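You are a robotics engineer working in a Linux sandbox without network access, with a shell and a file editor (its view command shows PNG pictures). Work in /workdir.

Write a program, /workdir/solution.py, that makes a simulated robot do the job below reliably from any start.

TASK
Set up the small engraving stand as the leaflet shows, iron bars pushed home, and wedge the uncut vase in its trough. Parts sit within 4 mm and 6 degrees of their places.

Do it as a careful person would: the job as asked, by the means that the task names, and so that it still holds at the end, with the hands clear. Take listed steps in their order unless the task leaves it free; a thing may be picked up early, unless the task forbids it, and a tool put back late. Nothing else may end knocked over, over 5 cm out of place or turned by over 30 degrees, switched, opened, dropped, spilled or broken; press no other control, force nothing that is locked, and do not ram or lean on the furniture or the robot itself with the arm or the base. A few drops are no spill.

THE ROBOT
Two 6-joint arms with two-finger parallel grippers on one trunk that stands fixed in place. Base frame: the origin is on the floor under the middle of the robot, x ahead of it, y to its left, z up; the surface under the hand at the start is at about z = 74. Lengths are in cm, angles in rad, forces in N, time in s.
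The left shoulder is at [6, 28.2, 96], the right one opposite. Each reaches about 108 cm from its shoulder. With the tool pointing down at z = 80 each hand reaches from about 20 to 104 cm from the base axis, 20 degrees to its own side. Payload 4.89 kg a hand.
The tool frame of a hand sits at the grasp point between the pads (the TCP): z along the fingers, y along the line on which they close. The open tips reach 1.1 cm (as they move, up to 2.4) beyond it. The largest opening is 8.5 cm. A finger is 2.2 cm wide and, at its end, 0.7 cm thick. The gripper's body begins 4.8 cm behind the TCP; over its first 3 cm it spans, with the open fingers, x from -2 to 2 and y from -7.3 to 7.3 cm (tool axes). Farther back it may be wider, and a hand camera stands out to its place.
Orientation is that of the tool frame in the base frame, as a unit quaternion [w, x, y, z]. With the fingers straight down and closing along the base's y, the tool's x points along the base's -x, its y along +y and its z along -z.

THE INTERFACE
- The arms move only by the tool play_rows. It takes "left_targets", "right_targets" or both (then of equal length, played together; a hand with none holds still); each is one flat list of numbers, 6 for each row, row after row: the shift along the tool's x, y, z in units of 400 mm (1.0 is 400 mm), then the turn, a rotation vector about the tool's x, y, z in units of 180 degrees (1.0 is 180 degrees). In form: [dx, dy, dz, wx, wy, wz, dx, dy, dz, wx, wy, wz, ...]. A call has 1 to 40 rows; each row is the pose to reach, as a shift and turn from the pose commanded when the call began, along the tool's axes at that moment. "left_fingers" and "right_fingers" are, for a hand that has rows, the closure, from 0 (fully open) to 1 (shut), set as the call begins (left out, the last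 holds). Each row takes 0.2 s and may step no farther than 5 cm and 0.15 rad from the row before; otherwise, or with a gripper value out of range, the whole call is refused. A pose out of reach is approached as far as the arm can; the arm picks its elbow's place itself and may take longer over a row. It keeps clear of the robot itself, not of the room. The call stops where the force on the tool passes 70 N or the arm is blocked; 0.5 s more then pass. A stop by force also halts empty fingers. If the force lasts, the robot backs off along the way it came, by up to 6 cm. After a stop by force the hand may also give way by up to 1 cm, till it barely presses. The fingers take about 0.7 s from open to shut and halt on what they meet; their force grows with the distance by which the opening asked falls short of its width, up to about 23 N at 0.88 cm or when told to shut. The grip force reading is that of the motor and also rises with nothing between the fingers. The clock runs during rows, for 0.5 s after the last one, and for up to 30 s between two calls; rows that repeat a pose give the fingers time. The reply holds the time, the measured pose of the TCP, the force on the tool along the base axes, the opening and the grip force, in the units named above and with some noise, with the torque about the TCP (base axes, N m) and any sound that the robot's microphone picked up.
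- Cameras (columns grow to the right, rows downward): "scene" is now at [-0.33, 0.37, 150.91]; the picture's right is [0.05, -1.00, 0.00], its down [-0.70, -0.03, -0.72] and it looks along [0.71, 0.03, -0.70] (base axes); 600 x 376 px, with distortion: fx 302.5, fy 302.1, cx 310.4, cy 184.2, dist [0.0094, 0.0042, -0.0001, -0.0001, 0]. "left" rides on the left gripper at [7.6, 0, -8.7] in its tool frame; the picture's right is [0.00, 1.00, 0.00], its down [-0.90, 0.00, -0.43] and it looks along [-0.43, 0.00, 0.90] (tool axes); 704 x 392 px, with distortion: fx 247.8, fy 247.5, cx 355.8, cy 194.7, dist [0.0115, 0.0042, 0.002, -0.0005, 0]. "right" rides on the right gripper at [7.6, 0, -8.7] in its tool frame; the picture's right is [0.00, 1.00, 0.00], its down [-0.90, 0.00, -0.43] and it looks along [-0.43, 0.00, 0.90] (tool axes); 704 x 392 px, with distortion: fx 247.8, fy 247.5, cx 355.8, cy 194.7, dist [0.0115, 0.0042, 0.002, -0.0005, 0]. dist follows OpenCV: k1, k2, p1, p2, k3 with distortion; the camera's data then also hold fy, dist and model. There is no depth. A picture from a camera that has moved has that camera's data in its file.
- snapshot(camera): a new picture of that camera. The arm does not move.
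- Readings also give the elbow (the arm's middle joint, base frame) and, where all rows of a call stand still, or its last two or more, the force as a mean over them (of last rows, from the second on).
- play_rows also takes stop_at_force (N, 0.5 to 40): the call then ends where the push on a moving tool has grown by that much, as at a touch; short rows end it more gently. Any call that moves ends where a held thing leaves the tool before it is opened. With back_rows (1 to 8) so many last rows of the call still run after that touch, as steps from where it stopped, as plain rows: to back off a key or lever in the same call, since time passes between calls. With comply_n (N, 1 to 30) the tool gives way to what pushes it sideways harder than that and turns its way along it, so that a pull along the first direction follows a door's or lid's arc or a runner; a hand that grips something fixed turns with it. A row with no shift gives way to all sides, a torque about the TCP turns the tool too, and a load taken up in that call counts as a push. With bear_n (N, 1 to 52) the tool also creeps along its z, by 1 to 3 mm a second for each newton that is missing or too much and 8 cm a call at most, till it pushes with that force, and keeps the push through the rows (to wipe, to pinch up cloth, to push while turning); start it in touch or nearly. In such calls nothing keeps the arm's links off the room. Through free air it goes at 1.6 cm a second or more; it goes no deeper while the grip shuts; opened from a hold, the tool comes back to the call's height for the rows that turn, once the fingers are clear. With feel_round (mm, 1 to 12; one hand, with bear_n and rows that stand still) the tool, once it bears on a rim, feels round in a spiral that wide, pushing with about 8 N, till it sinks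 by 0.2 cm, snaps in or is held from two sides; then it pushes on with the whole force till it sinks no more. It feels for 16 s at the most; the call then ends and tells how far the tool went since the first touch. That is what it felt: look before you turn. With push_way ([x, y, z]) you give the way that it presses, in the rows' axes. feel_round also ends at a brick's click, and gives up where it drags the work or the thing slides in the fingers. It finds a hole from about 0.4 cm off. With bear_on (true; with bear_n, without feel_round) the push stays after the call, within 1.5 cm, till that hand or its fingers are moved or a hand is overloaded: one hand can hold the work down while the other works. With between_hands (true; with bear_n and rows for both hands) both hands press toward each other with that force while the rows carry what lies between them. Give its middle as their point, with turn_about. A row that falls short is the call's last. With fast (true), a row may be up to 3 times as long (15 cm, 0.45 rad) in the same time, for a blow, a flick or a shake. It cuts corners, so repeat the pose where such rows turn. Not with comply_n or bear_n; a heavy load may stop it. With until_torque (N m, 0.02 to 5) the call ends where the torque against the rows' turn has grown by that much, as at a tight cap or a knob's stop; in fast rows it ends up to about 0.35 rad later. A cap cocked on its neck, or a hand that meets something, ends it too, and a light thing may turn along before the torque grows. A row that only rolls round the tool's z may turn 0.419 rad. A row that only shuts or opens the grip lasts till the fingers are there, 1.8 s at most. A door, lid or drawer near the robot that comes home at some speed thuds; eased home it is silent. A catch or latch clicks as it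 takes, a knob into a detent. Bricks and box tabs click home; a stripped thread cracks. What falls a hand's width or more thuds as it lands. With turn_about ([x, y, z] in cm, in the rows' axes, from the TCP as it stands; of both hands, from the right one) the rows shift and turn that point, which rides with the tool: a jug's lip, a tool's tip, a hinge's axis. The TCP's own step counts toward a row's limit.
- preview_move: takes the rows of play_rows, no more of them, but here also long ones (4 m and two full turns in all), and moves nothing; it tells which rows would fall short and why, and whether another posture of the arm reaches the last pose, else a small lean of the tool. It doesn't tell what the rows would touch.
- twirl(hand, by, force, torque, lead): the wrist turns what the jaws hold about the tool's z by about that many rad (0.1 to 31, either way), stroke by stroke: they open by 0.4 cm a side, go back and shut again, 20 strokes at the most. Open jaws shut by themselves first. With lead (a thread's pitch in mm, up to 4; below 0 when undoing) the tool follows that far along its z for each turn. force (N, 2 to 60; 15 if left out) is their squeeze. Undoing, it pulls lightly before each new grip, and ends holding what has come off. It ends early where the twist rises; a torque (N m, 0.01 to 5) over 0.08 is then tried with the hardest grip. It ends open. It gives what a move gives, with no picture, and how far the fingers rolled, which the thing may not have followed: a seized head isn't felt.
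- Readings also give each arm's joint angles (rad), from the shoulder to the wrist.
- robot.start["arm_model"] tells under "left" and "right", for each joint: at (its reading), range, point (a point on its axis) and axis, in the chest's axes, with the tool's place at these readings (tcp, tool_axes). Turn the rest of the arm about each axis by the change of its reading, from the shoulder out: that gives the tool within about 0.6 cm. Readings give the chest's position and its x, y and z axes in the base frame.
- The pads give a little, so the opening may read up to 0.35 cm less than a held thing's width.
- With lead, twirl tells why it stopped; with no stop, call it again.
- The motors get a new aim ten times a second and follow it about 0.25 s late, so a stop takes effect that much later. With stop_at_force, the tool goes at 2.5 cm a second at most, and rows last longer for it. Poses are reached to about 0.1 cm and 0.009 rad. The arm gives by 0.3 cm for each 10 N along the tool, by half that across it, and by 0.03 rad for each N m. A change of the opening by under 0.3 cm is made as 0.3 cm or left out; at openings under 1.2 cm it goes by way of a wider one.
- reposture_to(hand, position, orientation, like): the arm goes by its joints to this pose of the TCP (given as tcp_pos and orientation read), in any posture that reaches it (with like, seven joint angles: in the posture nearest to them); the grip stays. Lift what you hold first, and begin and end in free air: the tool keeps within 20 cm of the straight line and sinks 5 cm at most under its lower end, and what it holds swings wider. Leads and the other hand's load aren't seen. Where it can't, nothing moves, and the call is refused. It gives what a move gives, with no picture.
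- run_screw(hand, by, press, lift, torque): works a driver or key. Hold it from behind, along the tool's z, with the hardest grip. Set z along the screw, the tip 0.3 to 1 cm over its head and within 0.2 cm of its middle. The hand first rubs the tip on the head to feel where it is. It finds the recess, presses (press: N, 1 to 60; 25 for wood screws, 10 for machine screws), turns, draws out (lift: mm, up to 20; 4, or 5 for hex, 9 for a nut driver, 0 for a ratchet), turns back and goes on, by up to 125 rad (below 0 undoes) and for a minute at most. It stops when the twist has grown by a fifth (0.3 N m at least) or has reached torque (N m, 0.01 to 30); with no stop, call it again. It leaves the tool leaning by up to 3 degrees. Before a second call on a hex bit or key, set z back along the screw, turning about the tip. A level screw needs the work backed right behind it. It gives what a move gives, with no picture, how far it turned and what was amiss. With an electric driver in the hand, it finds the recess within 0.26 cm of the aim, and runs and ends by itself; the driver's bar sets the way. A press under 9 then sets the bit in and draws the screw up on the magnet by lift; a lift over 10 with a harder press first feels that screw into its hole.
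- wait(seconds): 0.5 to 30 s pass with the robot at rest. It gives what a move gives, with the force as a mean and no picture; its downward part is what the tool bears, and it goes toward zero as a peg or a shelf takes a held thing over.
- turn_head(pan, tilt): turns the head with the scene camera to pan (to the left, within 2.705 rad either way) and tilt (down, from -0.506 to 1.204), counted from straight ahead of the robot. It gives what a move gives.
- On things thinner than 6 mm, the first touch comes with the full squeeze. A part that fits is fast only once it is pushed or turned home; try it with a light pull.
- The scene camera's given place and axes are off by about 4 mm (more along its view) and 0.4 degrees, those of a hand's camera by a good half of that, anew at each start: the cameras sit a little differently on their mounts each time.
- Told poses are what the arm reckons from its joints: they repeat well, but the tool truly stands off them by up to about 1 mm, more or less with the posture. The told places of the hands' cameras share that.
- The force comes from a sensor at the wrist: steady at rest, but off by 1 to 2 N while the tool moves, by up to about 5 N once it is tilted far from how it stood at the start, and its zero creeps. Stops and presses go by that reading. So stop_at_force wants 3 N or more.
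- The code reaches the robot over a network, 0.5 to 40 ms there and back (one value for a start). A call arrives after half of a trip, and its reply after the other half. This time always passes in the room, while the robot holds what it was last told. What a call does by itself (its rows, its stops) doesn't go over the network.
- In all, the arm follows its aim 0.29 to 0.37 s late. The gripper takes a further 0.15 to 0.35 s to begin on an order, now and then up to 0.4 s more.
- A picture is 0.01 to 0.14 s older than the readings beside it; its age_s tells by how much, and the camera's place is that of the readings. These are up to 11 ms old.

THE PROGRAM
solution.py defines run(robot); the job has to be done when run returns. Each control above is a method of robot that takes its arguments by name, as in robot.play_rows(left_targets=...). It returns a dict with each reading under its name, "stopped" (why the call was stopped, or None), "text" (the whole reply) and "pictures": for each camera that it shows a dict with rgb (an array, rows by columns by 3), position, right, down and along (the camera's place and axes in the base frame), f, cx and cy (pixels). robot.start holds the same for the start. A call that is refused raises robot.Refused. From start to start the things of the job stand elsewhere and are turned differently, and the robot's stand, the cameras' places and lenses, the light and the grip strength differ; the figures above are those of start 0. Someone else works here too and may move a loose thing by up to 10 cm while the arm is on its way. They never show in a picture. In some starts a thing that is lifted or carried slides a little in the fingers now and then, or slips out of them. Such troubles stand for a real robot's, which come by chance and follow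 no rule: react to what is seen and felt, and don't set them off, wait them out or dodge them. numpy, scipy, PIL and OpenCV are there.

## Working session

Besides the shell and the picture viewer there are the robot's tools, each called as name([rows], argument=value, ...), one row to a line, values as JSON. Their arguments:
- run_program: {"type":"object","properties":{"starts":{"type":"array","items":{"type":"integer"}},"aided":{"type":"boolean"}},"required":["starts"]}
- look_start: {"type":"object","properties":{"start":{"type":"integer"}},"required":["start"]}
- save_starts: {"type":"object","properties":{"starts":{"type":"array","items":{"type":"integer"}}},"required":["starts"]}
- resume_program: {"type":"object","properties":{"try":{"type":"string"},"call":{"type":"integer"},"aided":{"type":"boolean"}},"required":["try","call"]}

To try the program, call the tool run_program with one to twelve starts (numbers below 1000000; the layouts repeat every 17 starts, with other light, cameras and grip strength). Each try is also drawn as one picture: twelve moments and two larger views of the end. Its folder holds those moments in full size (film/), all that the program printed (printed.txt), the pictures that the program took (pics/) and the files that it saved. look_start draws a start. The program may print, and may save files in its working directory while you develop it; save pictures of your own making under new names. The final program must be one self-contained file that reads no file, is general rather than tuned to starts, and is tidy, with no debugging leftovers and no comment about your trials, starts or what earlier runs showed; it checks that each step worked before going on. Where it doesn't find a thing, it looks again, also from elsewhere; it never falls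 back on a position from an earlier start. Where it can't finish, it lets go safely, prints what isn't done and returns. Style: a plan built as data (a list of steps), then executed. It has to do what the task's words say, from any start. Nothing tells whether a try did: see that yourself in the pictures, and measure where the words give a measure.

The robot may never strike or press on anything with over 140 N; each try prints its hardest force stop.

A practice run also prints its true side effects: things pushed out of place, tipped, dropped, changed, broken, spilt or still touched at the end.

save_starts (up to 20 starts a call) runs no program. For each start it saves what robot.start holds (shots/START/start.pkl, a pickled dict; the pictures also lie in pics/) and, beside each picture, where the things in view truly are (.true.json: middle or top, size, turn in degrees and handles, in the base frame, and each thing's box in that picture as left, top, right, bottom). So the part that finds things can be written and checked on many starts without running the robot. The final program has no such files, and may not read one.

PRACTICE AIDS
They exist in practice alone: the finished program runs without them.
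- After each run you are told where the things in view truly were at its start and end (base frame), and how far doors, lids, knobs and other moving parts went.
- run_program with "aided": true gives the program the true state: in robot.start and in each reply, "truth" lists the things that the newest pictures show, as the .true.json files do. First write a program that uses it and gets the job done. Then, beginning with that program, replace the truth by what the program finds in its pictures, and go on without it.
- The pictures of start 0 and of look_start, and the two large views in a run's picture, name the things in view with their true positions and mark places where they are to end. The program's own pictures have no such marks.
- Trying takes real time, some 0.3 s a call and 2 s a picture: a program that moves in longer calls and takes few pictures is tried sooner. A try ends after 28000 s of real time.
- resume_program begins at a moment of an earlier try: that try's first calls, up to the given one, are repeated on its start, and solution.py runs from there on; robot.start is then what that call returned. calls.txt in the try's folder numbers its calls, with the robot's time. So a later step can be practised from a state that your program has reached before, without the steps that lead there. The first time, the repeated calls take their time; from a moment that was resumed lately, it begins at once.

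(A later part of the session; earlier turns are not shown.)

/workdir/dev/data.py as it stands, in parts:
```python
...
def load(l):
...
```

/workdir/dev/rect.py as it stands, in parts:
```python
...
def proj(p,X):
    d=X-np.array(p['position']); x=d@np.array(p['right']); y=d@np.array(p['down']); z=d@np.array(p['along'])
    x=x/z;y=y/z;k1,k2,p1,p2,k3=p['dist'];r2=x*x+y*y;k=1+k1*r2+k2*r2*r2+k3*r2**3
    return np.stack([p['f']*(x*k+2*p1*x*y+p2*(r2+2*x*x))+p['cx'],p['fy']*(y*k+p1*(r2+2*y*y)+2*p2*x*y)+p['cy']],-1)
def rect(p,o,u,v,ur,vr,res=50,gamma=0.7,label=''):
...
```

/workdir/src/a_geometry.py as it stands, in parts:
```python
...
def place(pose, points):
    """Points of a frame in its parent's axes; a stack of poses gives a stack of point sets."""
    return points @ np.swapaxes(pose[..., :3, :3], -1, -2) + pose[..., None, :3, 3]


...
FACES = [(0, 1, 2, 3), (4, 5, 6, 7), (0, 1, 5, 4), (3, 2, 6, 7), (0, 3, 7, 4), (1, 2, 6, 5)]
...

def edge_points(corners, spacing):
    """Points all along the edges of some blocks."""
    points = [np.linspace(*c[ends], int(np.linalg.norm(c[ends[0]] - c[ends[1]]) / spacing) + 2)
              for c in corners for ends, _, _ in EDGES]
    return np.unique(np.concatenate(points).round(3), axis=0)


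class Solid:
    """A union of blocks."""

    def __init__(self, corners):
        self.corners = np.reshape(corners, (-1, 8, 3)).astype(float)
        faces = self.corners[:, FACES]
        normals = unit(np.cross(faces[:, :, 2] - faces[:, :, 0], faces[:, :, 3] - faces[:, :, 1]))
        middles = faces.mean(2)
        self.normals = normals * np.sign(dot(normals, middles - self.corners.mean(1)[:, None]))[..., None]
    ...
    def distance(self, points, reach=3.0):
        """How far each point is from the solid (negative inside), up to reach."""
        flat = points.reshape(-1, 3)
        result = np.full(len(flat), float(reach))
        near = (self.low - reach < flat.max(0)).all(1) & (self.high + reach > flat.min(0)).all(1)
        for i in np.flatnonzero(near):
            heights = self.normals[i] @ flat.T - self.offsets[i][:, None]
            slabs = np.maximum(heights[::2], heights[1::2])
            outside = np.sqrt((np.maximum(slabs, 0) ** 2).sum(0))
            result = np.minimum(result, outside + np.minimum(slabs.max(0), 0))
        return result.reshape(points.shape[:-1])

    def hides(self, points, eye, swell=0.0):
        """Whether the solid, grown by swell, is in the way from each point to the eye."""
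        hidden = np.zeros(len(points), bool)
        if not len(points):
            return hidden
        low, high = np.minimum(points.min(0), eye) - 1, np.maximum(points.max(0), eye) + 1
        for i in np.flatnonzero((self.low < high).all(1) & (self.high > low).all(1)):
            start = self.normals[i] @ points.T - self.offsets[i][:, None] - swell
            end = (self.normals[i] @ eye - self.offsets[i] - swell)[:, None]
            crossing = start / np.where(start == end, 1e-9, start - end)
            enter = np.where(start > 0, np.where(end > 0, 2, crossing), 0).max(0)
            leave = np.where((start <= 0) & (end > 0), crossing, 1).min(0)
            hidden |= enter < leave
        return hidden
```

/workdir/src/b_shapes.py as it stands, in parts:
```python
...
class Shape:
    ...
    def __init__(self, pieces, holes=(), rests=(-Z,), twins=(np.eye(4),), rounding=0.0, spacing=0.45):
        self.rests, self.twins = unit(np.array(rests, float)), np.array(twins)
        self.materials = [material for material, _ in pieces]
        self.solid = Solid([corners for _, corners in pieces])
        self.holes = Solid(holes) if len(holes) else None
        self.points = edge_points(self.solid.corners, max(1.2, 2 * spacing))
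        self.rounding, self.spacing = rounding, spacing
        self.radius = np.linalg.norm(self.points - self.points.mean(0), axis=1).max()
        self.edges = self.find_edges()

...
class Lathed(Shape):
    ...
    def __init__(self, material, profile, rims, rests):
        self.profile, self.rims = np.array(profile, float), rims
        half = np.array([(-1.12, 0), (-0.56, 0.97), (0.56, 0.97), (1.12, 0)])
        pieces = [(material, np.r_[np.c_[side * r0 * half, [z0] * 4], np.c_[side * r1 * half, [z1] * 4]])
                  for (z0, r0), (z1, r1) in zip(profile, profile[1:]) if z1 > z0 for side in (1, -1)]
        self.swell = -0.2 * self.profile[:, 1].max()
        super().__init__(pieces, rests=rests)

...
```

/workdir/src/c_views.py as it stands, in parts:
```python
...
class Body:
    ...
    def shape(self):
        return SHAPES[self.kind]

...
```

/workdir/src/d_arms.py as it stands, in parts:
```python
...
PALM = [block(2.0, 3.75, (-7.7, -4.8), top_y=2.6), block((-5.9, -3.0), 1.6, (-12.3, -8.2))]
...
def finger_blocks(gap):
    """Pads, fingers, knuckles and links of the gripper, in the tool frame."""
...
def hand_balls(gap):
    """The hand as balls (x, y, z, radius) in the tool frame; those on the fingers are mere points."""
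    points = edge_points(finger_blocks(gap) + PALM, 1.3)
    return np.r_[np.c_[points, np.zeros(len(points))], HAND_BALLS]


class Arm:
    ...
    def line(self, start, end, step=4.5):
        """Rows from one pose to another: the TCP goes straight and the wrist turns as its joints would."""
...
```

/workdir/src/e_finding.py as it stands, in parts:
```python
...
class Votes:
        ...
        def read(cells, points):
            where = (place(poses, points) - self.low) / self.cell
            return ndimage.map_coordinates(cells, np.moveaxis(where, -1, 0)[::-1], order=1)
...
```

```bash
cd /workdir && cat src/e_finding.py dev/lib.py dev/data.py dev/t_find.py dev/e8.py
```

```text
# ---------------------------------------------------------------- finding things

STANDING = ("base", "leaflet")
OCCLUDING = [MATERIAL[name] for name in ("walnut", "pine", "red")]


def upright(direction):
    """The smallest turn that points a direction straight down."""
    axis = np.cross(direction, -Z)
    return make_pose(spin(unit(axis) if axis @ axis > 1e-9 else X, np.arccos(np.clip(-direction[2], -1, 1))))


def gap_between(shape, a, b):
    """The largest distance between matching points of a shape in two poses, whichever twin suits best."""
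    if isinstance(shape, Lathed):
        ends = shape.profile[[0, -1], :1] * Z
        return np.linalg.norm(place(a, ends) - place(b, ends), axis=-1).max(-1)
    corners = shape.solid.corners.reshape(-1, 3)
    return np.min([np.linalg.norm(place(a, corners) - place(b @ twin, corners), axis=-1).max(-1)
                   for twin in shape.twins], 0)


class Votes:
    """For each cell of a region, how well all views agree that it holds a given material that is not yet explained."""

    def __init__(self, materials, views, backdrops, low, high, cell):
        self.low, self.cell = np.array(low, float), cell
        self.size = np.ceil(np.subtract(high, low) / cell).astype(int) + 1
        self.materials = sorted(set(materials))
        sums = np.zeros((*self.size[::-1], len(self.materials)), np.float32)
        counts = np.zeros(self.size[::-1], np.float32)
        for view, (depth, material) in zip(views, backdrops):
            explained = np.where(depth < 999, view.suits(material), 0)[..., None]
            own = view.evidence[..., [MATERIAL[name] for name in self.materials]] / np.float32(255)
            in_front = view.evidence[..., OCCLUDING].max(2, keepdims=True) / np.float32(255)
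            votes = np.log(0.04 + np.maximum(own * (1 - 0.3 * explained), 0.4 * in_front * (1 - explained)))
            image = np.dstack([votes, np.where(view.clear, np.minimum(depth, 200), 0)]).astype(np.float32)
            to_pixels = view.lens @ inverse(view.pose)[:3]
            for level in range(self.size[2]):
                plane = np.c_[to_pixels[:, :2] * cell, to_pixels @ np.r_[self.low + level * cell * Z, 1]]
                flat = cv2.warpPerspective(image, plane, tuple(self.size[:2].tolist()),
                                           flags=cv2.WARP_INVERSE_MAP | cv2.INTER_NEAREST)
                distance = plane[2, 0] * np.arange(self.size[0]) + plane[2, 1] * np.arange(self.size[1])[:, None] + plane[2, 2]
                seen = (distance > 3) & (distance < flat[..., -1] + 0.3)
                sums[level] += flat[..., :-1] * seen[..., None]
                counts[level] += seen
        self.cells = np.moveaxis(np.exp((sums - 0.6) / (counts[..., None] + 0.3)), -1, 0).copy()
        self.cells[:, 0] = self.cells[:, :, [0, -1]] = self.cells[..., [0, -1]] = 0
        self.any = self.cells.max(0)

    def rate(self, shape, poses):
        """How well the shape fills the voted cells, and leaves those around it, in each of some poses."""
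        def read(cells, points):
            where = (place(poses, points) - self.low) / self.cell
            return ndimage.map_coordinates(cells, np.moveaxis(where, -1, 0)[::-1], order=1)
        inside, materials, outside = shape.template
        filled = [read(cells, inside[materials == name]).mean(-1) * np.mean(materials == name) ** 0.5
                  for name, cells in zip(self.materials, self.cells) if name in materials]
        weight = sum(np.mean(materials == name) ** 0.5 for name in self.materials)
        sunk = np.maximum(TABLE - 0.1 - place(poses, shape.solid.corners.reshape(-1, 3))[..., 2].min(-1), 0)
        return sum(filled) / weight - 0.5 * read(self.any, outside).mean(-1) - 0.3 * sunk

    def poses(self, shape, turns, count=40):
        """The best places for the shape in each of some orientations, with their ratings."""
        inside, materials, outside = shape.template
        anchor = inside[np.linalg.norm(inside - inside.mean(0), axis=1).argmin()]
        strides = np.array([1, self.size[0], self.size[0] * self.size[1]])
        starts = np.flatnonzero(self.any > 0.35)
        starts = starts[::1 + len(starts) // 20000]
        layers = np.array([self.materials.index(name) for name in materials]) * self.any.size
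        found = []
        for rotation in turns:
            steps = np.round(place(rotation, np.r_[inside, outside] - anchor) / self.cell).astype(int) @ strides
            cells = starts[np.argsort(-self.any.take(starts + steps[:10, None], mode="clip").sum(0))[:400]]
            filled = cells + steps[:len(inside), None]
            filled = self.cells.take(filled + layers[:, None], mode="clip") * (filled > 0) * (filled < self.any.size)
            rating = filled.mean(0) - 0.5 * self.any.take(cells + steps[len(inside):, None], mode="clip").mean(0)
            best = cells[np.argsort(-rating)[:count]]
            where = np.c_[np.unravel_index(best, self.any.shape)[::-1]] * self.cell + self.low
            found.append(moved(rotation, where - rotation[:3, :3] @ anchor))
        poses = np.concatenate(found)
        return poses, np.concatenate([self.rate(shape, poses[i:i + 2000]) for i in range(0, len(poses), 2000)])


def resting_turns(shape, yaws=None):
    step = min(12.0, 40 / shape.radius)
    yaws = np.arange(0, 360, step) if yaws is None else np.arange(*yaws, step)
    turns = []
    for rest in shape.rests:
        for rotation in turn(Z, yaws) @ upright(rest):
            if not turns or gap_between(shape, np.array(turns), rotation).min() > 0.25:
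                turns.append(rotation)
    return np.array(turns)


def lowest(body):
    return body.corners[..., 2].min()


def settle(body, bodies):
    """Lays a body exactly on the table if it all but rests there or has nothing to lean on, and tells whether it did."""
    downs = place(body.pose @ body.shape.twins, body.shape.rests).reshape(-1, 3) - body.position
    down = downs[downs[:, 2].argmin()]
    alone = solid_of([b for b in bodies if b is not body]).distance(place(body.pose, body.shape.points)).min() > 0.4
    resting = down[2] < -np.cos(np.radians(4)) and lowest(body) < TABLE + 0.25
    if isinstance(body.shape, Lathed) or not (alone or resting or body.kind in STANDING):
        return False
    body.pose = make_pose(upright(down)[:3, :3] @ body.pose[:3, :3], body.position)
    body.pose = moved(body.pose, (TABLE - lowest(body)) * Z)
    return True


def refine(body, views, bodies, loose=1.0):
    """Fits a roughly placed body to the views."""
    tilt = loose * min(6.0, 25 / body.shape.radius)
    if body.kind not in STANDING:
        snap(body, freedom(0.3 * loose, 0.3 * loose, tilt, tilt), views, bodies)
        adjust({body: freedom(0.5, 0.5, 5, 5)}, views, bodies, (1.5, 1.0))
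    if settle(body, bodies):
        snap(body, freedom(0.3 * loose, 0, 0, tilt), views, bodies)
        adjust({body: freedom(0.5, 0, 0, 5)}, views, bodies, (1.5, 1.0))


def coverage(body, views, backdrops):
    """How well the body's pixels suit it, the area in cm2 by which it explains more than the backdrop, and its area."""
    support = gain = area = 0.0
    for view, (known_depth, known_material) in zip(views, backdrops):
        depth, material = view.render([body])
        front = (depth < known_depth) & view.clear
        new, old = view.suits(material, front), view.suits(known_material, front)
        patch = (depth[front] / view.lens[0, 0]) ** 2
        support, area = support + new @ patch, area + patch.sum()
        gain += np.log((new + 0.1) / (old + 0.1)) @ patch / np.log(11)
    return support / max(area, 1e-6), gain, area


def search(kind, count, views, known, low, high, cell=0.4, turns=None):
    """Finds up to count more bodies of a kind between two corners of space."""
    shape, found = SHAPES[kind], []
    backdrops = [view.render(known) for view in views]
    votes = Votes(shape.materials, views, backdrops, low, high, cell)
    poses, ratings = votes.poses(shape, resting_turns(shape) if turns is None else turns)
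    poses = poses[np.argsort(-ratings)]
    for _ in range(count + 3):
        taken = solid_of(known + found)
        poses = poses[(taken.distance(place(poses, shape.template[0][:30]), 0.1) < -0.2).mean(1) < 0.15] if len(poses) else poses
        if len(found) == count or not len(poses):
            break
        near = np.linalg.norm(poses[:, :3, 3] - poses[0, :3, 3], axis=1) < 0.5 * shape.radius
        rivals, poses, trials = poses[near], poses[~near], []
        while len(rivals) and len(trials) < 6:
            body = Body(kind, rivals[0])
            rivals = rivals[gap_between(shape, rivals, body.pose) > 1.0 + 0.15 * shape.radius]
            basis = freedom(cell, cell, 50 / shape.radius, 30 / shape.radius)
            step, rating = climb(lambda steps: votes.rate(shape, nudged(body.pose, steps @ basis))
                                 - 0.004 * (steps ** 2).sum(1), 6, 4, 100)
            body.pose = nudged(body.pose, basis @ step)
            if all(gap_between(shape, body.pose, other.pose) > 0.7 for *_, other in trials):
                refine(body, views, known + found, cell / 0.4)
                support, gain, area = coverage(body, views, backdrops)
                edges, _ = agreement(body, views, known + found)
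                trials.append((gain, area, support, edges, rating, body))
            else:
                trials.append(trials[-1])
        area = max(1e-6, max(t[1] for t in trials))
        gain, _, support, edges, rating, body = max(trials, key=lambda t: t[0] / area + t[3])
        LOG(kind, [np.round([t[0] / area, *t[2:5]], 2).tolist() for t in dict.fromkeys(trials)], body.position)
        if support > 0.6 and edges > 0.2:
            found.append(body)
            backdrops = [view.render(known + found) for view in views]
    return found
import sys,glob,time;sys.path.insert(0,'/workdir/dev')
for _f in sorted(glob.glob('/workdir/src/[a-y]_*.py')): exec(compile(open(_f).read(),_f,'exec'))
from data import load,RUNS
from rect import tile
np.set_printoptions(suppress=True,precision=2,linewidth=200)
def tp(r,h):
    q=r[h+'_orientation']; return make_pose(Rotation.from_quat([*q[1:],q[0]]).as_matrix(),r[h+'_tcp_pos'])
BALL=unit(np.array([p for p in itertools.product((-1,0,1),repeat=3) if any(p)],float))*1.08
def mkview(c,p,r,A):
    hulls=[]
    for h in('left','right'):
        T=tp(r,h); hulls+=list(place(T,np.array(finger_blocks(r[h+'_finger_gap'])+PALM)))
        if h!=c:
            B=np.r_[np.c_[place(T,HAND_BALLS[:,:3]),HAND_BALLS[:,3]],A[h].balls(np.delete(r[h+'_joint angles'],2))]
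            hulls+=[b[:3]+b[3]*BALL for b in B]
    return View(A['cams'][c],p,hulls)
def views(l):
    P,T,C=load(l); A={h:Arm(h,P[0][3]) for h in('left','right')}
    A['cams']={c:Camera(c) for c in('left','right','scene')}
    V=[mkview(c,p,r,A) for c,p,t,r in P]; balance(V)
    return V,T,C
def draw(v,bodies,K=2,gamma=.7,box=None):
    im=cv2.resize((255*(v.rgb[:,:,::-1]/255.)**gamma).astype(np.uint8),None,fx=K,fy=K,interpolation=cv2.INTER_CUBIC)
    m=cv2.resize(v.clear.astype(np.uint8),None,fx=K,fy=K,interpolation=0)==0; im[m]=im[m]//2+np.uint8([60,0,0])
    for k,T in bodies:
        p,t,a,c=SHAPES[k].outline(place(inverse(T),v.eye[None])[0]); u,d=v.project(place(T,p))
        for x,cc in zip(((u+.5)*K-.5).clip(-9,9999),c): cv2.circle(im,np.round(x).astype(int).tolist(),1 if K>2 else 0,(0,255,255) if cc else (255,255,0),-1)
    return im
def truthbodies(T,C):
    B=[(k,shift(*C)) for k in('base','leg rack','small rack','tray','cradle')]
    for t in T:
        k=t['kind']
        if k in('leg','bearer','plank','cleat') and t['tilt']==0: 
            dy={'bearer':90 if 0 else 0}.get(k,0); B.append((k,shift(*t['centre'])@turn(Z,t['yaw']+dy)))
        if k=='vase': B.append((k,shift(*t['centre'])@turn(Y,90)))
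        if k=='leaflet': B.append((k,shift(*t['centre'][:2],74)@turn(Z,t['yaw']+90)))
        if k=='wedge': B.append((k,shift(*t['centre'])@turn(Z,t['yaw']+180)@turn(Y,-90)))
        if k=='bar': B.append((k,shift(*t['centre'])@turn(Z,t['yaw'])@turn(X,-90)))
    return B
import pickle,glob,re,numpy as np
from scipy.spatial.transform import Rotation
RUNS={int(re.search(r'start(\d+)',r).group(1))%17:r for r in glob.glob('/workdir/runs/01[123]_start*')}
SHORT={'stand leg':'leg','cross bearer':'bearer','trough plank':'plank','iron bar':'bar','cleat':'cleat','uncut vase':'vase','wedge':'wedge','leaflet':'leaflet','polished show vase':'show'}
def load(l):
    P=pickle.load(open(RUNS[l]+'/pics.pkl','rb')); T=[]
    for p in P:
        for t in p[2] or []:
            if not any(t['name']==u['name'] and np.linalg.norm(np.subtract(t['centre'],u['centre']))<0.5 for u in T): T.append(t)
    for t in T: t['kind']=SHORT.get(t['name'],t['name'])
    C=np.array([t['centre'] for t in T if t['kind']=='vase'][0])+[4,39.5,0]; C[2]=74
    return P,T,C
exec(open('/workdir/dev/lib.py').read())
import pickle
VERB='-v' in sys.argv
def LOG(*a):
    if VERB: print('    ',*a)
for l in [int(a) for a in sys.argv[1:] if a[0]!='-'] or range(17):
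    V,T,C=views(l); t0=time.time(); S=V[3]; V=V[4:]
    base,=search('base',1,[S],[],(40,-40,TABLE),(100,30,TABLE+4),0.6,resting_turns(SHAPES['base'],(-30,30))) or [None]
    print(l,'base',base and base.position-C, 't %.1f'%(time.time()-t0))
    base.state='fixed'; snap(base,freedom(.7,0,0,2),V,[]); 
    adjust({base:freedom(1,0.02,0.02,2)},V,[base],(4,3,2,1.2),True)
    for v in V: v.refresh()
    B=[base]+[Body(k,base.pose,'fixed') for k in('leg rack','small rack','tray','cradle')]
    c=base.position
    B+=search('leaflet',1,V,B,c+(5,-45,-1),c+(50,45,29),1.0,resting_turns(SHAPES['leaflet'],(-30,30)))
    for k,n in(('plank',1),('vase',1),('wedge',1),('bearer',2),('leg',4),('cleat',1),('bar',2)):
        B+=search(k,n,V,B,c+(-23,-60,-.4),c+(34,60,13))
    t1=time.time()-t0
    adjust({b:freedom(.5,0.02,0.05,5) if b is base or settle(b,B) else freedom(.5,.5,5,5) for b in B if b.kind in('base','leg','bearer','cleat','plank','wedge')},V,B,(1.2,.8),True)
    out=[];worst=0
    for t in T:
        if t['kind']=='show': continue
        cand=[b for b in B if b.kind==t['kind']]
        if not cand: out.append('MISS '+t['kind']); continue
        cen=lambda b:b.position+([0,0,13.3] if b.kind=='leaflet' else 0)
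        b=min(cand,key=lambda b:np.linalg.norm(cen(b)-t['centre'])); d=cen(b)-t['centre']
        if np.abs(d).max()>0.16: out.append('%s %s'%(t['kind'],d))
    w=[b for b in B if b.kind=='wedge']
    print('   t %.0f base'%t1,base.position-C,'wedge down',w and -w[0].pose[2,:3],out)
    pickle.dump([(b.kind,b.pose) for b in B],open(f'/tmp/found{l}.pkl','wb'))
    if VERB: cv2.imwrite('/workdir/pics/a.png',tile([draw(V[i],[(b.kind,b.pose) for b in B],2)[::-1,::-1][100:600,250:1150] for i in (2,3,5,8,10,12)]))
import pickle
CAMERA=np.array([7.6,0,-8.7])
def tp(r,h):
    q=r[h+'_orientation']; return make_pose(Rotation.from_quat([*q[1:],q[0]]).as_matrix(),r[h+'_tcp_pos'])
SURVEY=[(-20,42,0),(-20,21,0),(-20,0,0),(-20,-21,0),(-20,-42,0),(2,34,0),(2,11,0),(2,-11,0),(2,-34,0),(12,30,-110),(12,-30,110),(-8,6,90),(-8,-6,-90),(14,8,-150),(14,-8,150)]
def run(robot):
    A={h:Arm(h,robot.start) for h in('left','right')}; S={'r':robot.start}; pics=[(c,p,robot.start.get('truth'),{k:v for k,v in robot.start.items() if k!='pictures'}) for c,p in robot.start['pictures'].items()]
    def go(h,T):
        rows=A[h].line(tp(S['r'],h),T)
        for i in range(0,len(rows),40):
            rel=inverse(tp(S['r'],h))@rows[i:i+40]
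            S['r']=robot.play_rows(**{h+'_targets':np.c_[rel[:,:3,3]/40,Rotation.from_matrix(rel[:,:3,:3]).as_rotvec()/np.pi].ravel().tolist()})
        d=apart(tp(S['r'],h),T)
        if d[0]>0.6 or S['r']['stopped']: print('miss',h,np.round(d,1),S['r']['stopped'])
    def snap(c):
        r=robot.snapshot(camera=c); pics.append((c,r['pictures'][c],r.get('truth'),{k:v for k,v in S['r'].items() if k!='pictures'})); return r
    park={'left':shift(34,42,114)@POINTING_DOWN,'right':shift(34,-38,114)@POINTING_DOWN}
    try:
        for h in A: go(h,moved(tp(S['r'],h),[0,0,max(0,108-tp(S['r'],h)[2,3])])); go(h,park[h])
        r=snap('scene'); C=np.array([t['centre'] for t in r['truth'] if t['name']=='uncut vase'][0])+[4,39.5,0]; C[2]=74
        obst=Solid([block((-50,200),(-30+C[1]-69,C[1]-69),(0,200)),block((C[0]+16,C[0]+45),(C[1]-32,C[1]+32),(70,101)),block((C[0]+35,C[0]+50),(C[1]+50,C[1]+90),(70,115)),block((C[0]+48,200),200,(0,200))])
        B=hand_balls(8.5); plan={'left':[],'right':[]}
        for x,y,hd in SURVEY:
            best=None
            for h in A:
                for back,tilt,dh in itertools.product((0,4,8,12,16),(0,10,20),(0,20,-20,40,-40)):
                    eye=C+[x,y,40]; eye[:2]-=back*unit((eye-A[h].shoulder)[:2]+[0,0])if y>-35 else back*np.array([0,-1])
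                    R=turn(Z,hd+dh)@turn(Y,-tilt)@POINTING_DOWN; T=moved(R,eye-R[:3,:3]@CAMERA); q=A[h].joints(T)
                    if np.isnan(q).any(): continue
                    b=np.r_[A[h].balls(q),np.c_[place(T,B[:,:3]),B[:,3]]]
                    if (obst.distance(b[:,:3],12)-b[:,3]).min()<1.5: continue
                    cost=back+tilt/5+abs(dh)/10+(3 if (eye[1]>0)!=(h=='left') else 0)
                    if best is None or cost<best[0]: best=(cost,h,T)
            if best: plan[best[1]].append(best[2])
            else: print('none',x,y)
        for h in A:
            todo=plan[h]
            while todo:
                q=A[h].joints(tp(S['r'],h)); i=int(np.argmin([apart(tp(S['r'],h),T)[0]+15*abs(A[h].joints(T)[5]-q[5]) for T in todo]))
                go(h,todo.pop(i)); S['r']=robot.wait(seconds=0.5); snap(h)
            go(h,park[h])
    finally: pickle.dump(pics,open('pics.pkl','wb'))
```

View /workdir/start0/pics/000_scene.png

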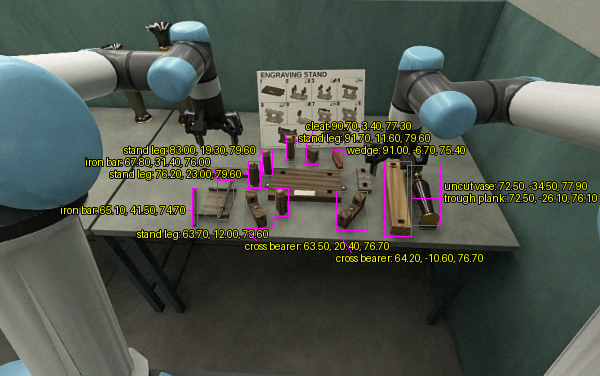

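```bash
cd /workdir && ls /tmp/found*.pkl | wc -l && cat > dev/maps.py <<'EOF'
exec(open('/workdir/dev/lib.py').read())
import pickle
COL={'walnut':(40,70,120),'pine':(120,190,230),'iron':(60,60,60),'red':(40,40,200),'black':(20,20,20),'white':(255,255,255),'beige':(150,180,190)}
def topmap(B,C,K=4,title=''):
    im=np.full((int(58*K),int(126*K),3),200,np.uint8)
    px=lambda p:np.c_[(62-(p[:,1]-C[1]))*K,(34-(p[:,0]-C[0]))*K]
    items=[(c[:,2].max(),m,c) for k,T in B for m,c in zip(SHAPES[k].materials,place(T,SHAPES[k].solid.corners))]
    for z,m,c in sorted(items,key=lambda i:i[0]):
        h=cv2.convexHull(np.round(px(c)*8).astype(np.int32)); cv2.fillConvexPoly(im,h,COL[m],cv2.LINE_AA,3)
    cv2.putText(im,title,(3,14),0,.5,(0,0,0),1); cv2.rectangle(im,(0,0),im.shape[1::-1],(0,0,0))
    return im
if __name__=='__main__':
    ims=[]
    for l in range(17):
        B=pickle.load(open(f'/tmp/found{l}.pkl','rb')); C=B[0][1][:3,3]
        ims.append(topmap(B,C,4,'%d C=%.1f,%.1f'%(l,C[0],C[1])))
    ims.append(ims[0]*0)
    cv2.imwrite('/workdir/pics/a.png',np.vstack([np.hstack(ims[i:i+3]) for i in range(0,18,3)]))
EOF
python dev/maps.py && python - <<'EOF'
import sys;sys.path.insert(0,'/workdir/dev')
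from data import *
P,T,C=load(3)
for t in T: print({k:v for k,v in t.items() if k not in('box',)})
EOF
```

```text
17
{'name': 'stand leg', 'centre': [53.8, 26.8, 79.6], 'size': [2.8, 2.8, 11.2], 'yaw': -113.0, 'tilt': 0, 'foot_top_z': [74.0, 85.2], 'kind': 'leg'}
{'name': 'stand leg', 'centre': [84.2, 3.6, 79.6], 'size': [2.8, 2.8, 11.2], 'yaw': -169.0, 'tilt': 0, 'foot_top_z': [74.0, 85.2], 'kind': 'leg'}
{'name': 'stand leg', 'centre': [62.1, 16.7, 80.1], 'size': [2.8, 2.8, 11.2], 'yaw': -145.0, 'tilt': 0, 'foot_top_z': [74.5, 85.7], 'kind': 'leg'}
{'name': 'stand leg', 'centre': [73.0, 12.4, 79.6], 'size': [2.8, 2.8, 11.2], 'yaw': -51.0, 'tilt': 0, 'foot_top_z': [74.0, 85.2], 'kind': 'leg'}
{'name': 'cross bearer', 'centre': [58.1, -33.0, 76.7], 'size': [3.2, 12.4, 5.4], 'yaw': 103.0, 'tilt': 0, 'foot_top_z': [74.0, 79.4], 'kind': 'bearer'}
{'name': 'cross bearer', 'centre': [86.2, -22.1, 76.7], 'size': [3.2, 12.4, 5.4], 'yaw': 3.0, 'tilt': 0, 'foot_top_z': [74.0, 79.4], 'kind': 'bearer'}
{'name': 'trough plank', 'centre': [70.3, -45.1, 76.1], 'size': [31.2, 5.6, 4.2], 'yaw': -2.0, 'tilt': 0, 'foot_top_z': [74.0, 78.2], 'kind': 'plank'}
{'name': 'iron bar', 'centre': [67.3, 27.8, 74.7], 'size': [1.6, 17.5, 1.6], 'yaw': -133.0, 'tilt': 1, 'foot_top_z': [73.7, 75.7], 'kind': 'bar'}
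{'name': 'iron bar', 'centre': [59.8, 8.0, 75.2], 'size': [1.6, 17.5, 1.6], 'yaw': 115.0, 'tilt': 6, 'foot_top_z': [73.6, 76.8], 'kind': 'bar'}
{'name': 'cleat', 'centre': [77.6, -29.0, 77.3], 'size': [2.4, 4.8, 6.6], 'yaw': -93.0, 'tilt': 0, 'foot_top_z': [74.0, 80.6], 'kind': 'cleat'}
{'name': 'uncut vase', 'centre': [67.5, -54.5, 77.9], 'size': [5.9, 5.9, 24.1], 'yaw': -90.0, 'tilt': 90, 'foot_top_z': [74.9, 80.9], 'kind': 'vase'}
{'name': 'wedge', 'centre': [88.1, -37.9, 75.4], 'size': [2.8, 2.8, 8.8], 'yaw': -15.0, 'tilt': 90, 'foot_top_z': [74.0, 76.8], 'kind': 'wedge'}
{'name': 'polished show vase', 'centre': [112.5, 41.0, 94.0], 'size': [9.8, 9.8, 40.1], 'yaw': -90.0, 'tilt': 0, 'foot_top_z': [74.0, 114.1], 'kind': 'show'}
{'name': 'leaflet', 'centre': [103.8, -19.6, 87.3], 'size': [42.0, 19.3, 26.5], 'yaw': -94.0, 'tilt': 0, 'foot_top_z': [74.0, 100.5], 'kind': 'leaflet'}
```

View /workdir/pics/a.png

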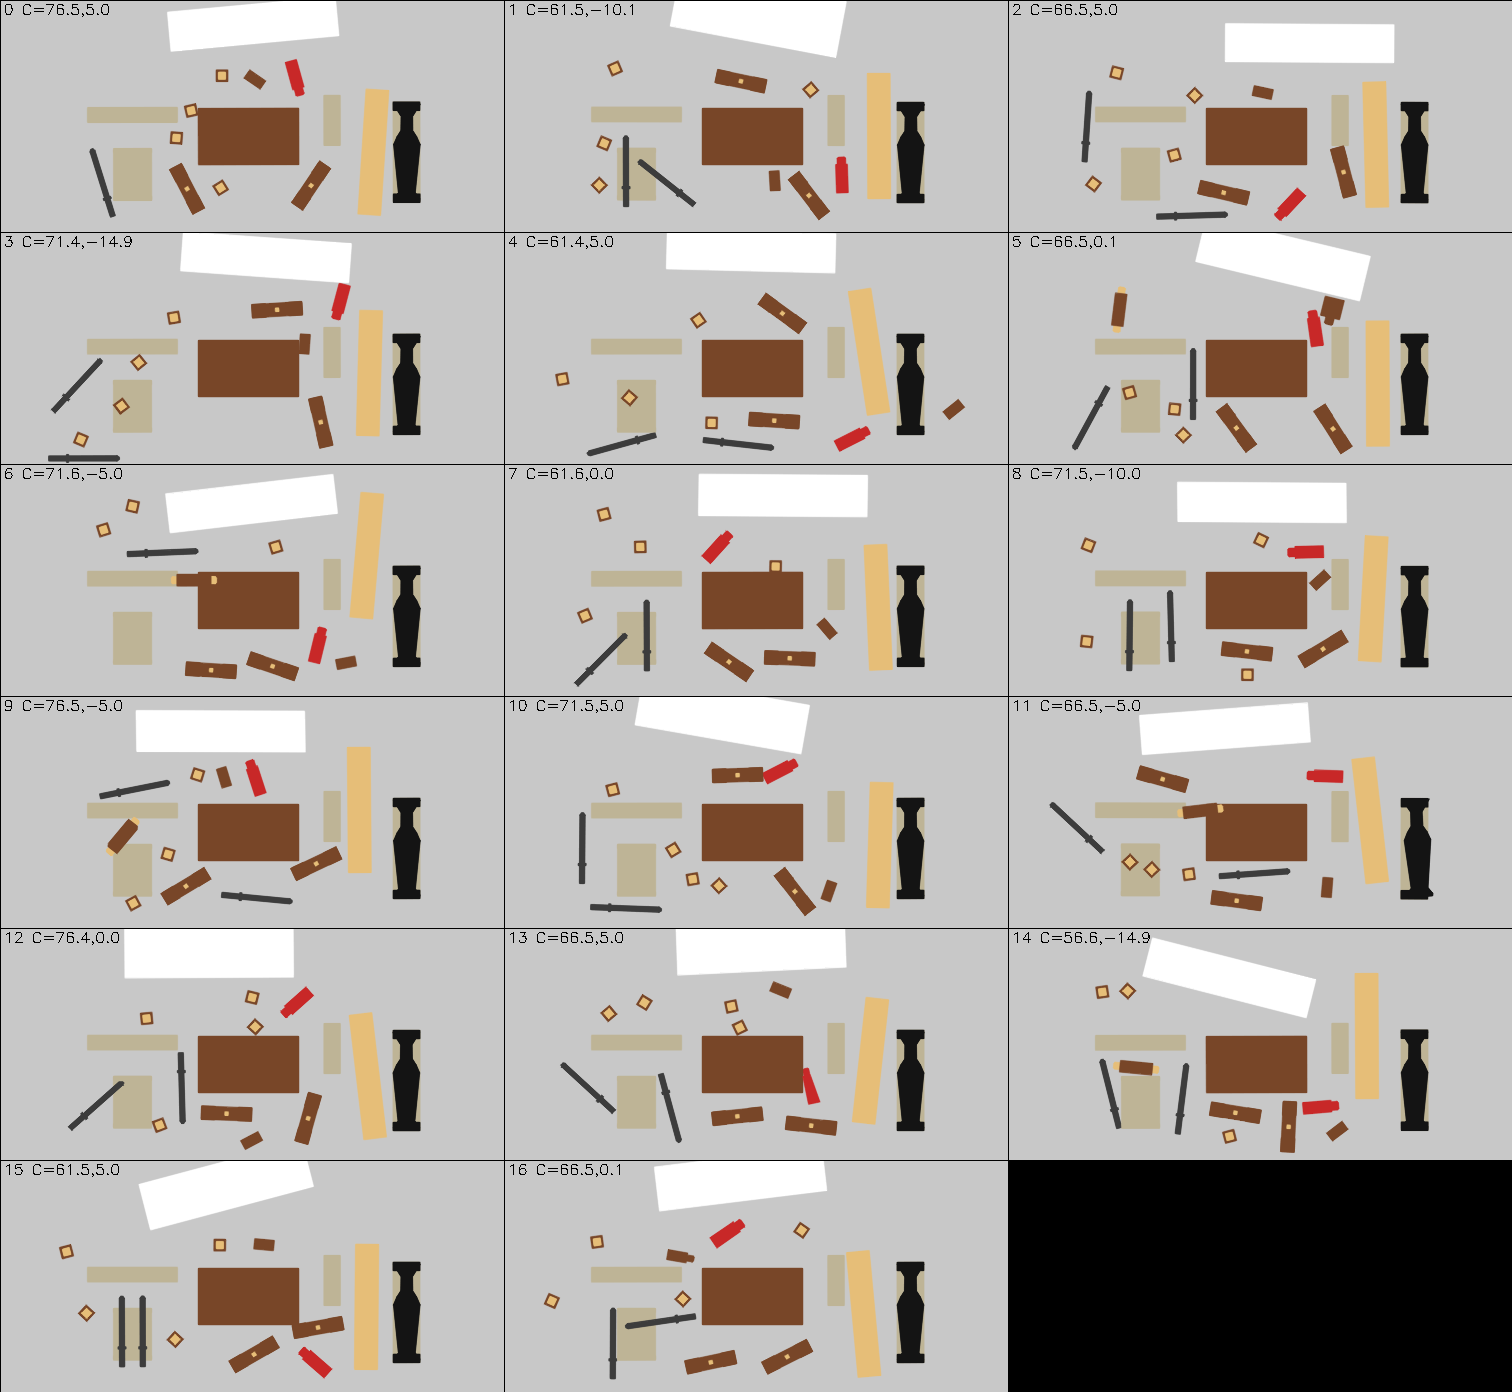

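```bash
cd /workdir
python - <<'EOF'
import re
p='/workdir/src/a_geometry.py'; s=open(p).read()
a=s.index('def edge_points'); b=s.index('class Solid')
s=s[:a]+'''def surface_points(blocks, spacing):
    """Points all over the faces of some blocks."""
    points = []
    for a, b, c, d in np.reshape(np.array(blocks)[:, FACES], (-1, 4, 3)):
        along, across = [int(np.linalg.norm(corner - a) / spacing) + 2 for corner in (b, d)]
        points.append(np.linspace(np.linspace(a, b, along), np.linspace(d, c, along), across).reshape(-1, 3))
    return np.unique(np.concatenate(points).round(3), axis=0)


'''+s[b:]
a=s.index('        flat = points.reshape(-1, 3)\n        result'); b=s.index('    def hides')
s=s[:a]+'''        flat = points.reshape(-1, 3).T.copy()
        result = np.full(flat.shape[1], float(reach))
        low, high = self.low - reach, self.high + reach
        for i in np.flatnonzero((low < flat.max(1, initial=-1e9)).all(1) & (high > flat.min(1, initial=1e9)).all(1)):
            near = np.flatnonzero((flat[1] > low[i, 1]) & (flat[1] < high[i, 1]) & (flat[2] < high[i, 2]))
            heights = self.normals[i] @ flat[:, near] - self.offsets[i][:, None]
            slabs = np.maximum(heights[::2], heights[1::2])
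            outside = np.sqrt((np.maximum(slabs, 0) ** 2).sum(0))
            result[near] = np.minimum(result[near], outside + np.minimum(slabs.max(0), 0))
        return result.reshape(points.shape[:-1])

'''+s[b:]
open(p,'w').write(s)
p='/workdir/src/b_shapes.py'; s=open(p).read()
s=s.replace('edge_points(self.solid.corners, max(1.2, 2 * spacing))','surface_points(self.solid.corners, max(1.5, 2 * spacing))')
s=s.replace('[(-1.12, 0), (-0.56, 0.97), (0.56, 0.97), (1.12, 0)]','[(0, -1.12), (0.97, -0.56), (0.97, 0.56), (0, 1.12)]')
s=s.replace('self.radius = np.linalg.norm(self.points - self.points.mean(0), axis=1).max()','self.radius = np.linalg.norm(self.points - (self.points.min(0) + self.points.max(0)) / 2, axis=1).max()')
open(p,'w').write(s)
p='/workdir/src/d_arms.py'; s=open(p).read()
s=s.replace('edge_points(finger_blocks(gap) + PALM, 1.3)','surface_points(finger_blocks(gap) + PALM, 1.3)')
open(p,'w').write(s)
EOF
cat dev/rect.py | head -40; (OMP_NUM_THREADS=1 python dev/t_find.py 0 -v | grep -v '^     leg' ) 2>&1 | cut -c1-260
```

```text
import numpy as np,cv2,pickle
def proj(p,X):
    d=X-np.array(p['position']); x=d@np.array(p['right']); y=d@np.array(p['down']); z=d@np.array(p['along'])
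    x=x/z;y=y/z;k1,k2,p1,p2,k3=p['dist'];r2=x*x+y*y;k=1+k1*r2+k2*r2*r2+k3*r2**3
    return np.stack([p['f']*(x*k+2*p1*x*y+p2*(r2+2*x*x))+p['cx'],p['fy']*(y*k+p1*(r2+2*y*y)+2*p2*x*y)+p['cy']],-1)
def rect(p,o,u,v,ur,vr,res=50,gamma=0.7,label=''):
    o,u,v=[np.array(a,float) for a in (o,u,v)]
    a=np.arange(ur[0]*res,ur[1]*res)/res; b=np.arange(vr[1]*res,vr[0]*res,-1)/res
    X=o+a[None,:,None]*u+b[:,None,None]*v
    m=proj(p,X).astype(np.float32)
    im=cv2.remap(p['rgb'][:,:,::-1],m[...,0],m[...,1],cv2.INTER_CUBIC)
    im=(255*(im/255.)**gamma).astype(np.uint8)
    ov=im.copy()
    for k in range(int(np.ceil(ur[0])),int(ur[1])+1):
        x=int(round((k-ur[0])*res)); cv2.line(ov,(x,0),(x,im.shape[0]),(255,255,0),1); cv2.putText(im,str(k),(x+2,12),0,0.4,(0,0,255),1);cv2.putText(ov,str(k),(x+2,12),0,0.4,(0,0,255),1)
    for k in range(int(np.ceil(vr[0])),int(vr[1])+1):
        y=int(round((vr[1]-k)*res)); cv2.line(ov,(0,y),(im.shape[1],y),(255,255,0),1); cv2.putText(im,str(k),(2,y-2),0,0.4,(0,0,255),1);cv2.putText(ov,str(k),(2,y-2),0,0.4,(0,0,255),1)
    im=cv2.addWeighted(im,0.65,ov,0.35,0); cv2.putText(im,label,(20,im.shape[0]-8),0,0.6,(0,255,255),2)
    return im
def tile(ims,W=1800):
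    x=y=h=0;pos=[]
    for im in ims:
        if x+im.shape[1]>W: x=0;y+=h;h=0
        pos.append((x,y));x+=im.shape[1];h=max(h,im.shape[0])
    out=np.zeros((y+h,W,3),np.uint8)
    for im,(x,y) in zip(ims,pos): out[y:y+im.shape[0],x:x+im.shape[1]]=im[:,:W]
    return out
def ax(deg):
    a=np.radians(deg); return np.array([np.cos(a),np.sin(a),0]),np.array([-np.sin(a),np.cos(a),0])
Z=np.array([0,0,1.])
     base [[0.8, 0.83, 0.5, 0.47], [0.8, 0.83, 0.5, 0.46], [0.8, 0.83, 0.5, 0.45], [0.8, 0.83, 0.5, 0.45], [0.63, 0.73, 0.3, 0.45], [0.8, 0.83, 0.49, 0.43]] [76.27  4.93 74.  ]
0 base [-0.23 -0.07  0.  ] t 0.3
     leaflet [[0.25, 0.81, 0.39, 0.39], [0.25, 0.81, 0.39, 0.38], [0.18, 0.73, 0.29, 0.36], [0.25, 0.8, 0.09, 0.36], [0.22, 0.81, 0.12, 0.35], [0.21, 0.75, 0.1, 0.35]] [109.37   4.3   74.  ]
     plank [[0.94, 0.94, 0.66, 0.78], [0.94, 0.94, 0.7, 0.78], [0.83, 0.92, 0.4, 0.74], [0.83, 0.92, 0.37, 0.73], [0.8, 0.86, 0.49, 0.71], [0.8, 0.88, 0.55, 0.68]] [ 72.58 -26.17  76.1 ]
     vase [[0.2, 0.67, 0.37, 0.43], [0.2, 0.66, 0.24, 0.41], [0.11, 0.61, 0.16, 0.37], [0.07, 0.57, 0.24, 0.37], [0.16, 0.62, 0.15, 0.37], [0.16, 0.63, 0.21, 0.38]] [ 72.48 -34.55  77.7 ]
     wedge [[0.9, 0.87, 0.53, 0.85], [0.85, 0.88, 0.41, 0.85], [0.85, 0.88, 0.44, 0.85], [0.91, 0.87, 0.57, 0.84], [0.72, 0.79, 0.28, 0.8], [0.76, 0.79, 0.28, 0.8]] [91.07 -6.73 75.4 ]
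     bearer [[0.75, 0.84, 0.55, 0.77], [0.75, 0.84, 0.55, 0.69], [0.52, 0.69, 0.22, 0.59], [0.49, 0.68, 0.21, 0.58], [0.56, 0.74, 0.39, 0.59], [0.75, 0.84, 0.55, 0.6]] [63.4  20.39 76.7 ]
     bearer [[0.78, 0.86, 0.58, 0.78], [0.59, 0.76, 0.41, 0.62], [0.55, 0.7, 0.26, 0.61], [0.78, 0.86, 0.58, 0.63]] [ 64.23 -10.62  76.7 ]
     cleat [[0.77, 0.82, 0.61, 0.78], [0.53, 0.7, 0.19, 0.77], [0.45, 0.65, 0.18, 0.73], [0.47, 0.66, 0.21, 0.73], [0.77, 0.82, 0.61, 0.74], [0.45, 0.65, 0.18, 0.72]] [90.72  3.43 77.3 ]
     bar [[0.33, 0.77, 0.46, 0.68], [0.31, 0.76, 0.42, 0.66], [0.28, 0.74, 0.31, 0.6], [0.21, 0.7, 0.29, 0.59], [0.15, 0.65, 0.29, 0.57], [0.08, 0.61, 0.26, 0.53]] [64.94 41.58 74.69]
     bar [[0.24, 0.75, 0.14, 0.63], [0.24, 0.76, 0.14, 0.62], [0.27, 0.76, 0.14, 0.57], [0.24, 0.74, 0.13, 0.62], [0.21, 0.72, 0.14, 0.6], [0.22, 0.75, 0.14, 0.61]] [54.3  34.93 82.28]
     bar [[0.23, 0.76, 0.14, 0.62], [0.27, 0.76, 0.14, 0.57], [0.18, 0.75, 0.15, 0.61], [0.2, 0.74, 0.14, 0.61], [0.24, 0.76, 0.14, 0.59], [0.2, 0.76, 0.15, 0.59]] [54.31 37.29 82.53]
     bar [[0.24, 0.76, 0.13, 0.56], [0.27, 0.77, 0.13, 0.54], [0.26, 0.76, 0.14, 0.54], [0.26, 0.76, 0.13, 0.53], [0.17, 0.75, 0.15, 0.6], [0.16, 0.75, 0.16, 0.58]] [54.14 42.53 79.32]
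     bar [[0.19, 0.7, 0.14, 0.6], [0.19, 0.7, 0.14, 0.59], [0.16, 0.67, 0.14, 0.55], [0.16, 0.67, 0.14, 0.52], [0.18, 0.69, 0.14, 0.47], [0.18, 0.69, 0.14, 0.34]] [54.52 29.63 86.68]
   t 22 base [-0.01  0.03 -0.02] wedge down [-1. -0. -0.] ['bar [-0.16  0.08 -0.01]', 'bar [-2.96 10.18 -1.31]', 'vase [-0.02 -0.05 -0.2 ]', 'leaflet [0.27 0.1  0.  ]']
```

```bash
cd /workdir && cat > /tmp/r.py <<'EOF'
exec(open('/workdir/dev/lib.py').read())
from rect import rect
ims=[]
for l in (0,14):
    P,T,C=load(l)
    p=P[3][1]
    im=rect(p,C,[0,-1,0],[1,0,0],(-110,75),(-32,55),res=5,label=str(l))
    ims.append(im)
def rect2(p,C):
    a=np.arange(-110*5,75*5)/5;b=np.arange(55*5,-32*5,-1)/5
    from rect import proj
    m=proj(p,C+a[None,:,None]*np.array([0,-1,0])+b[:,None,None]*np.array([1,0,0])).astype(np.float32)
    im=cv2.remap(p['rgb'][:,:,::-1],m[...,0],m[...,1],cv2.INTER_CUBIC); im=(255*(im/255.)**.7).astype(np.uint8)
    for x in (-22,-20,48): cv2.line(im,(0,(55-x)*5),(925,(55-x)*5),(0,255,255) if x==-22 else (255,255,0),1)
    for y in (-65,60): cv2.line(im,((110-y)*5,0),((110-y)*5,500),(0,255,255),1)
    return im
cv2.imwrite('/workdir/pics/a.png',np.vstack([rect2(load(l)[0][3][1],load(l)[2]) for l in (0,14)]))
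EOF
python /tmp/r.py
```

```text
(no output)
```

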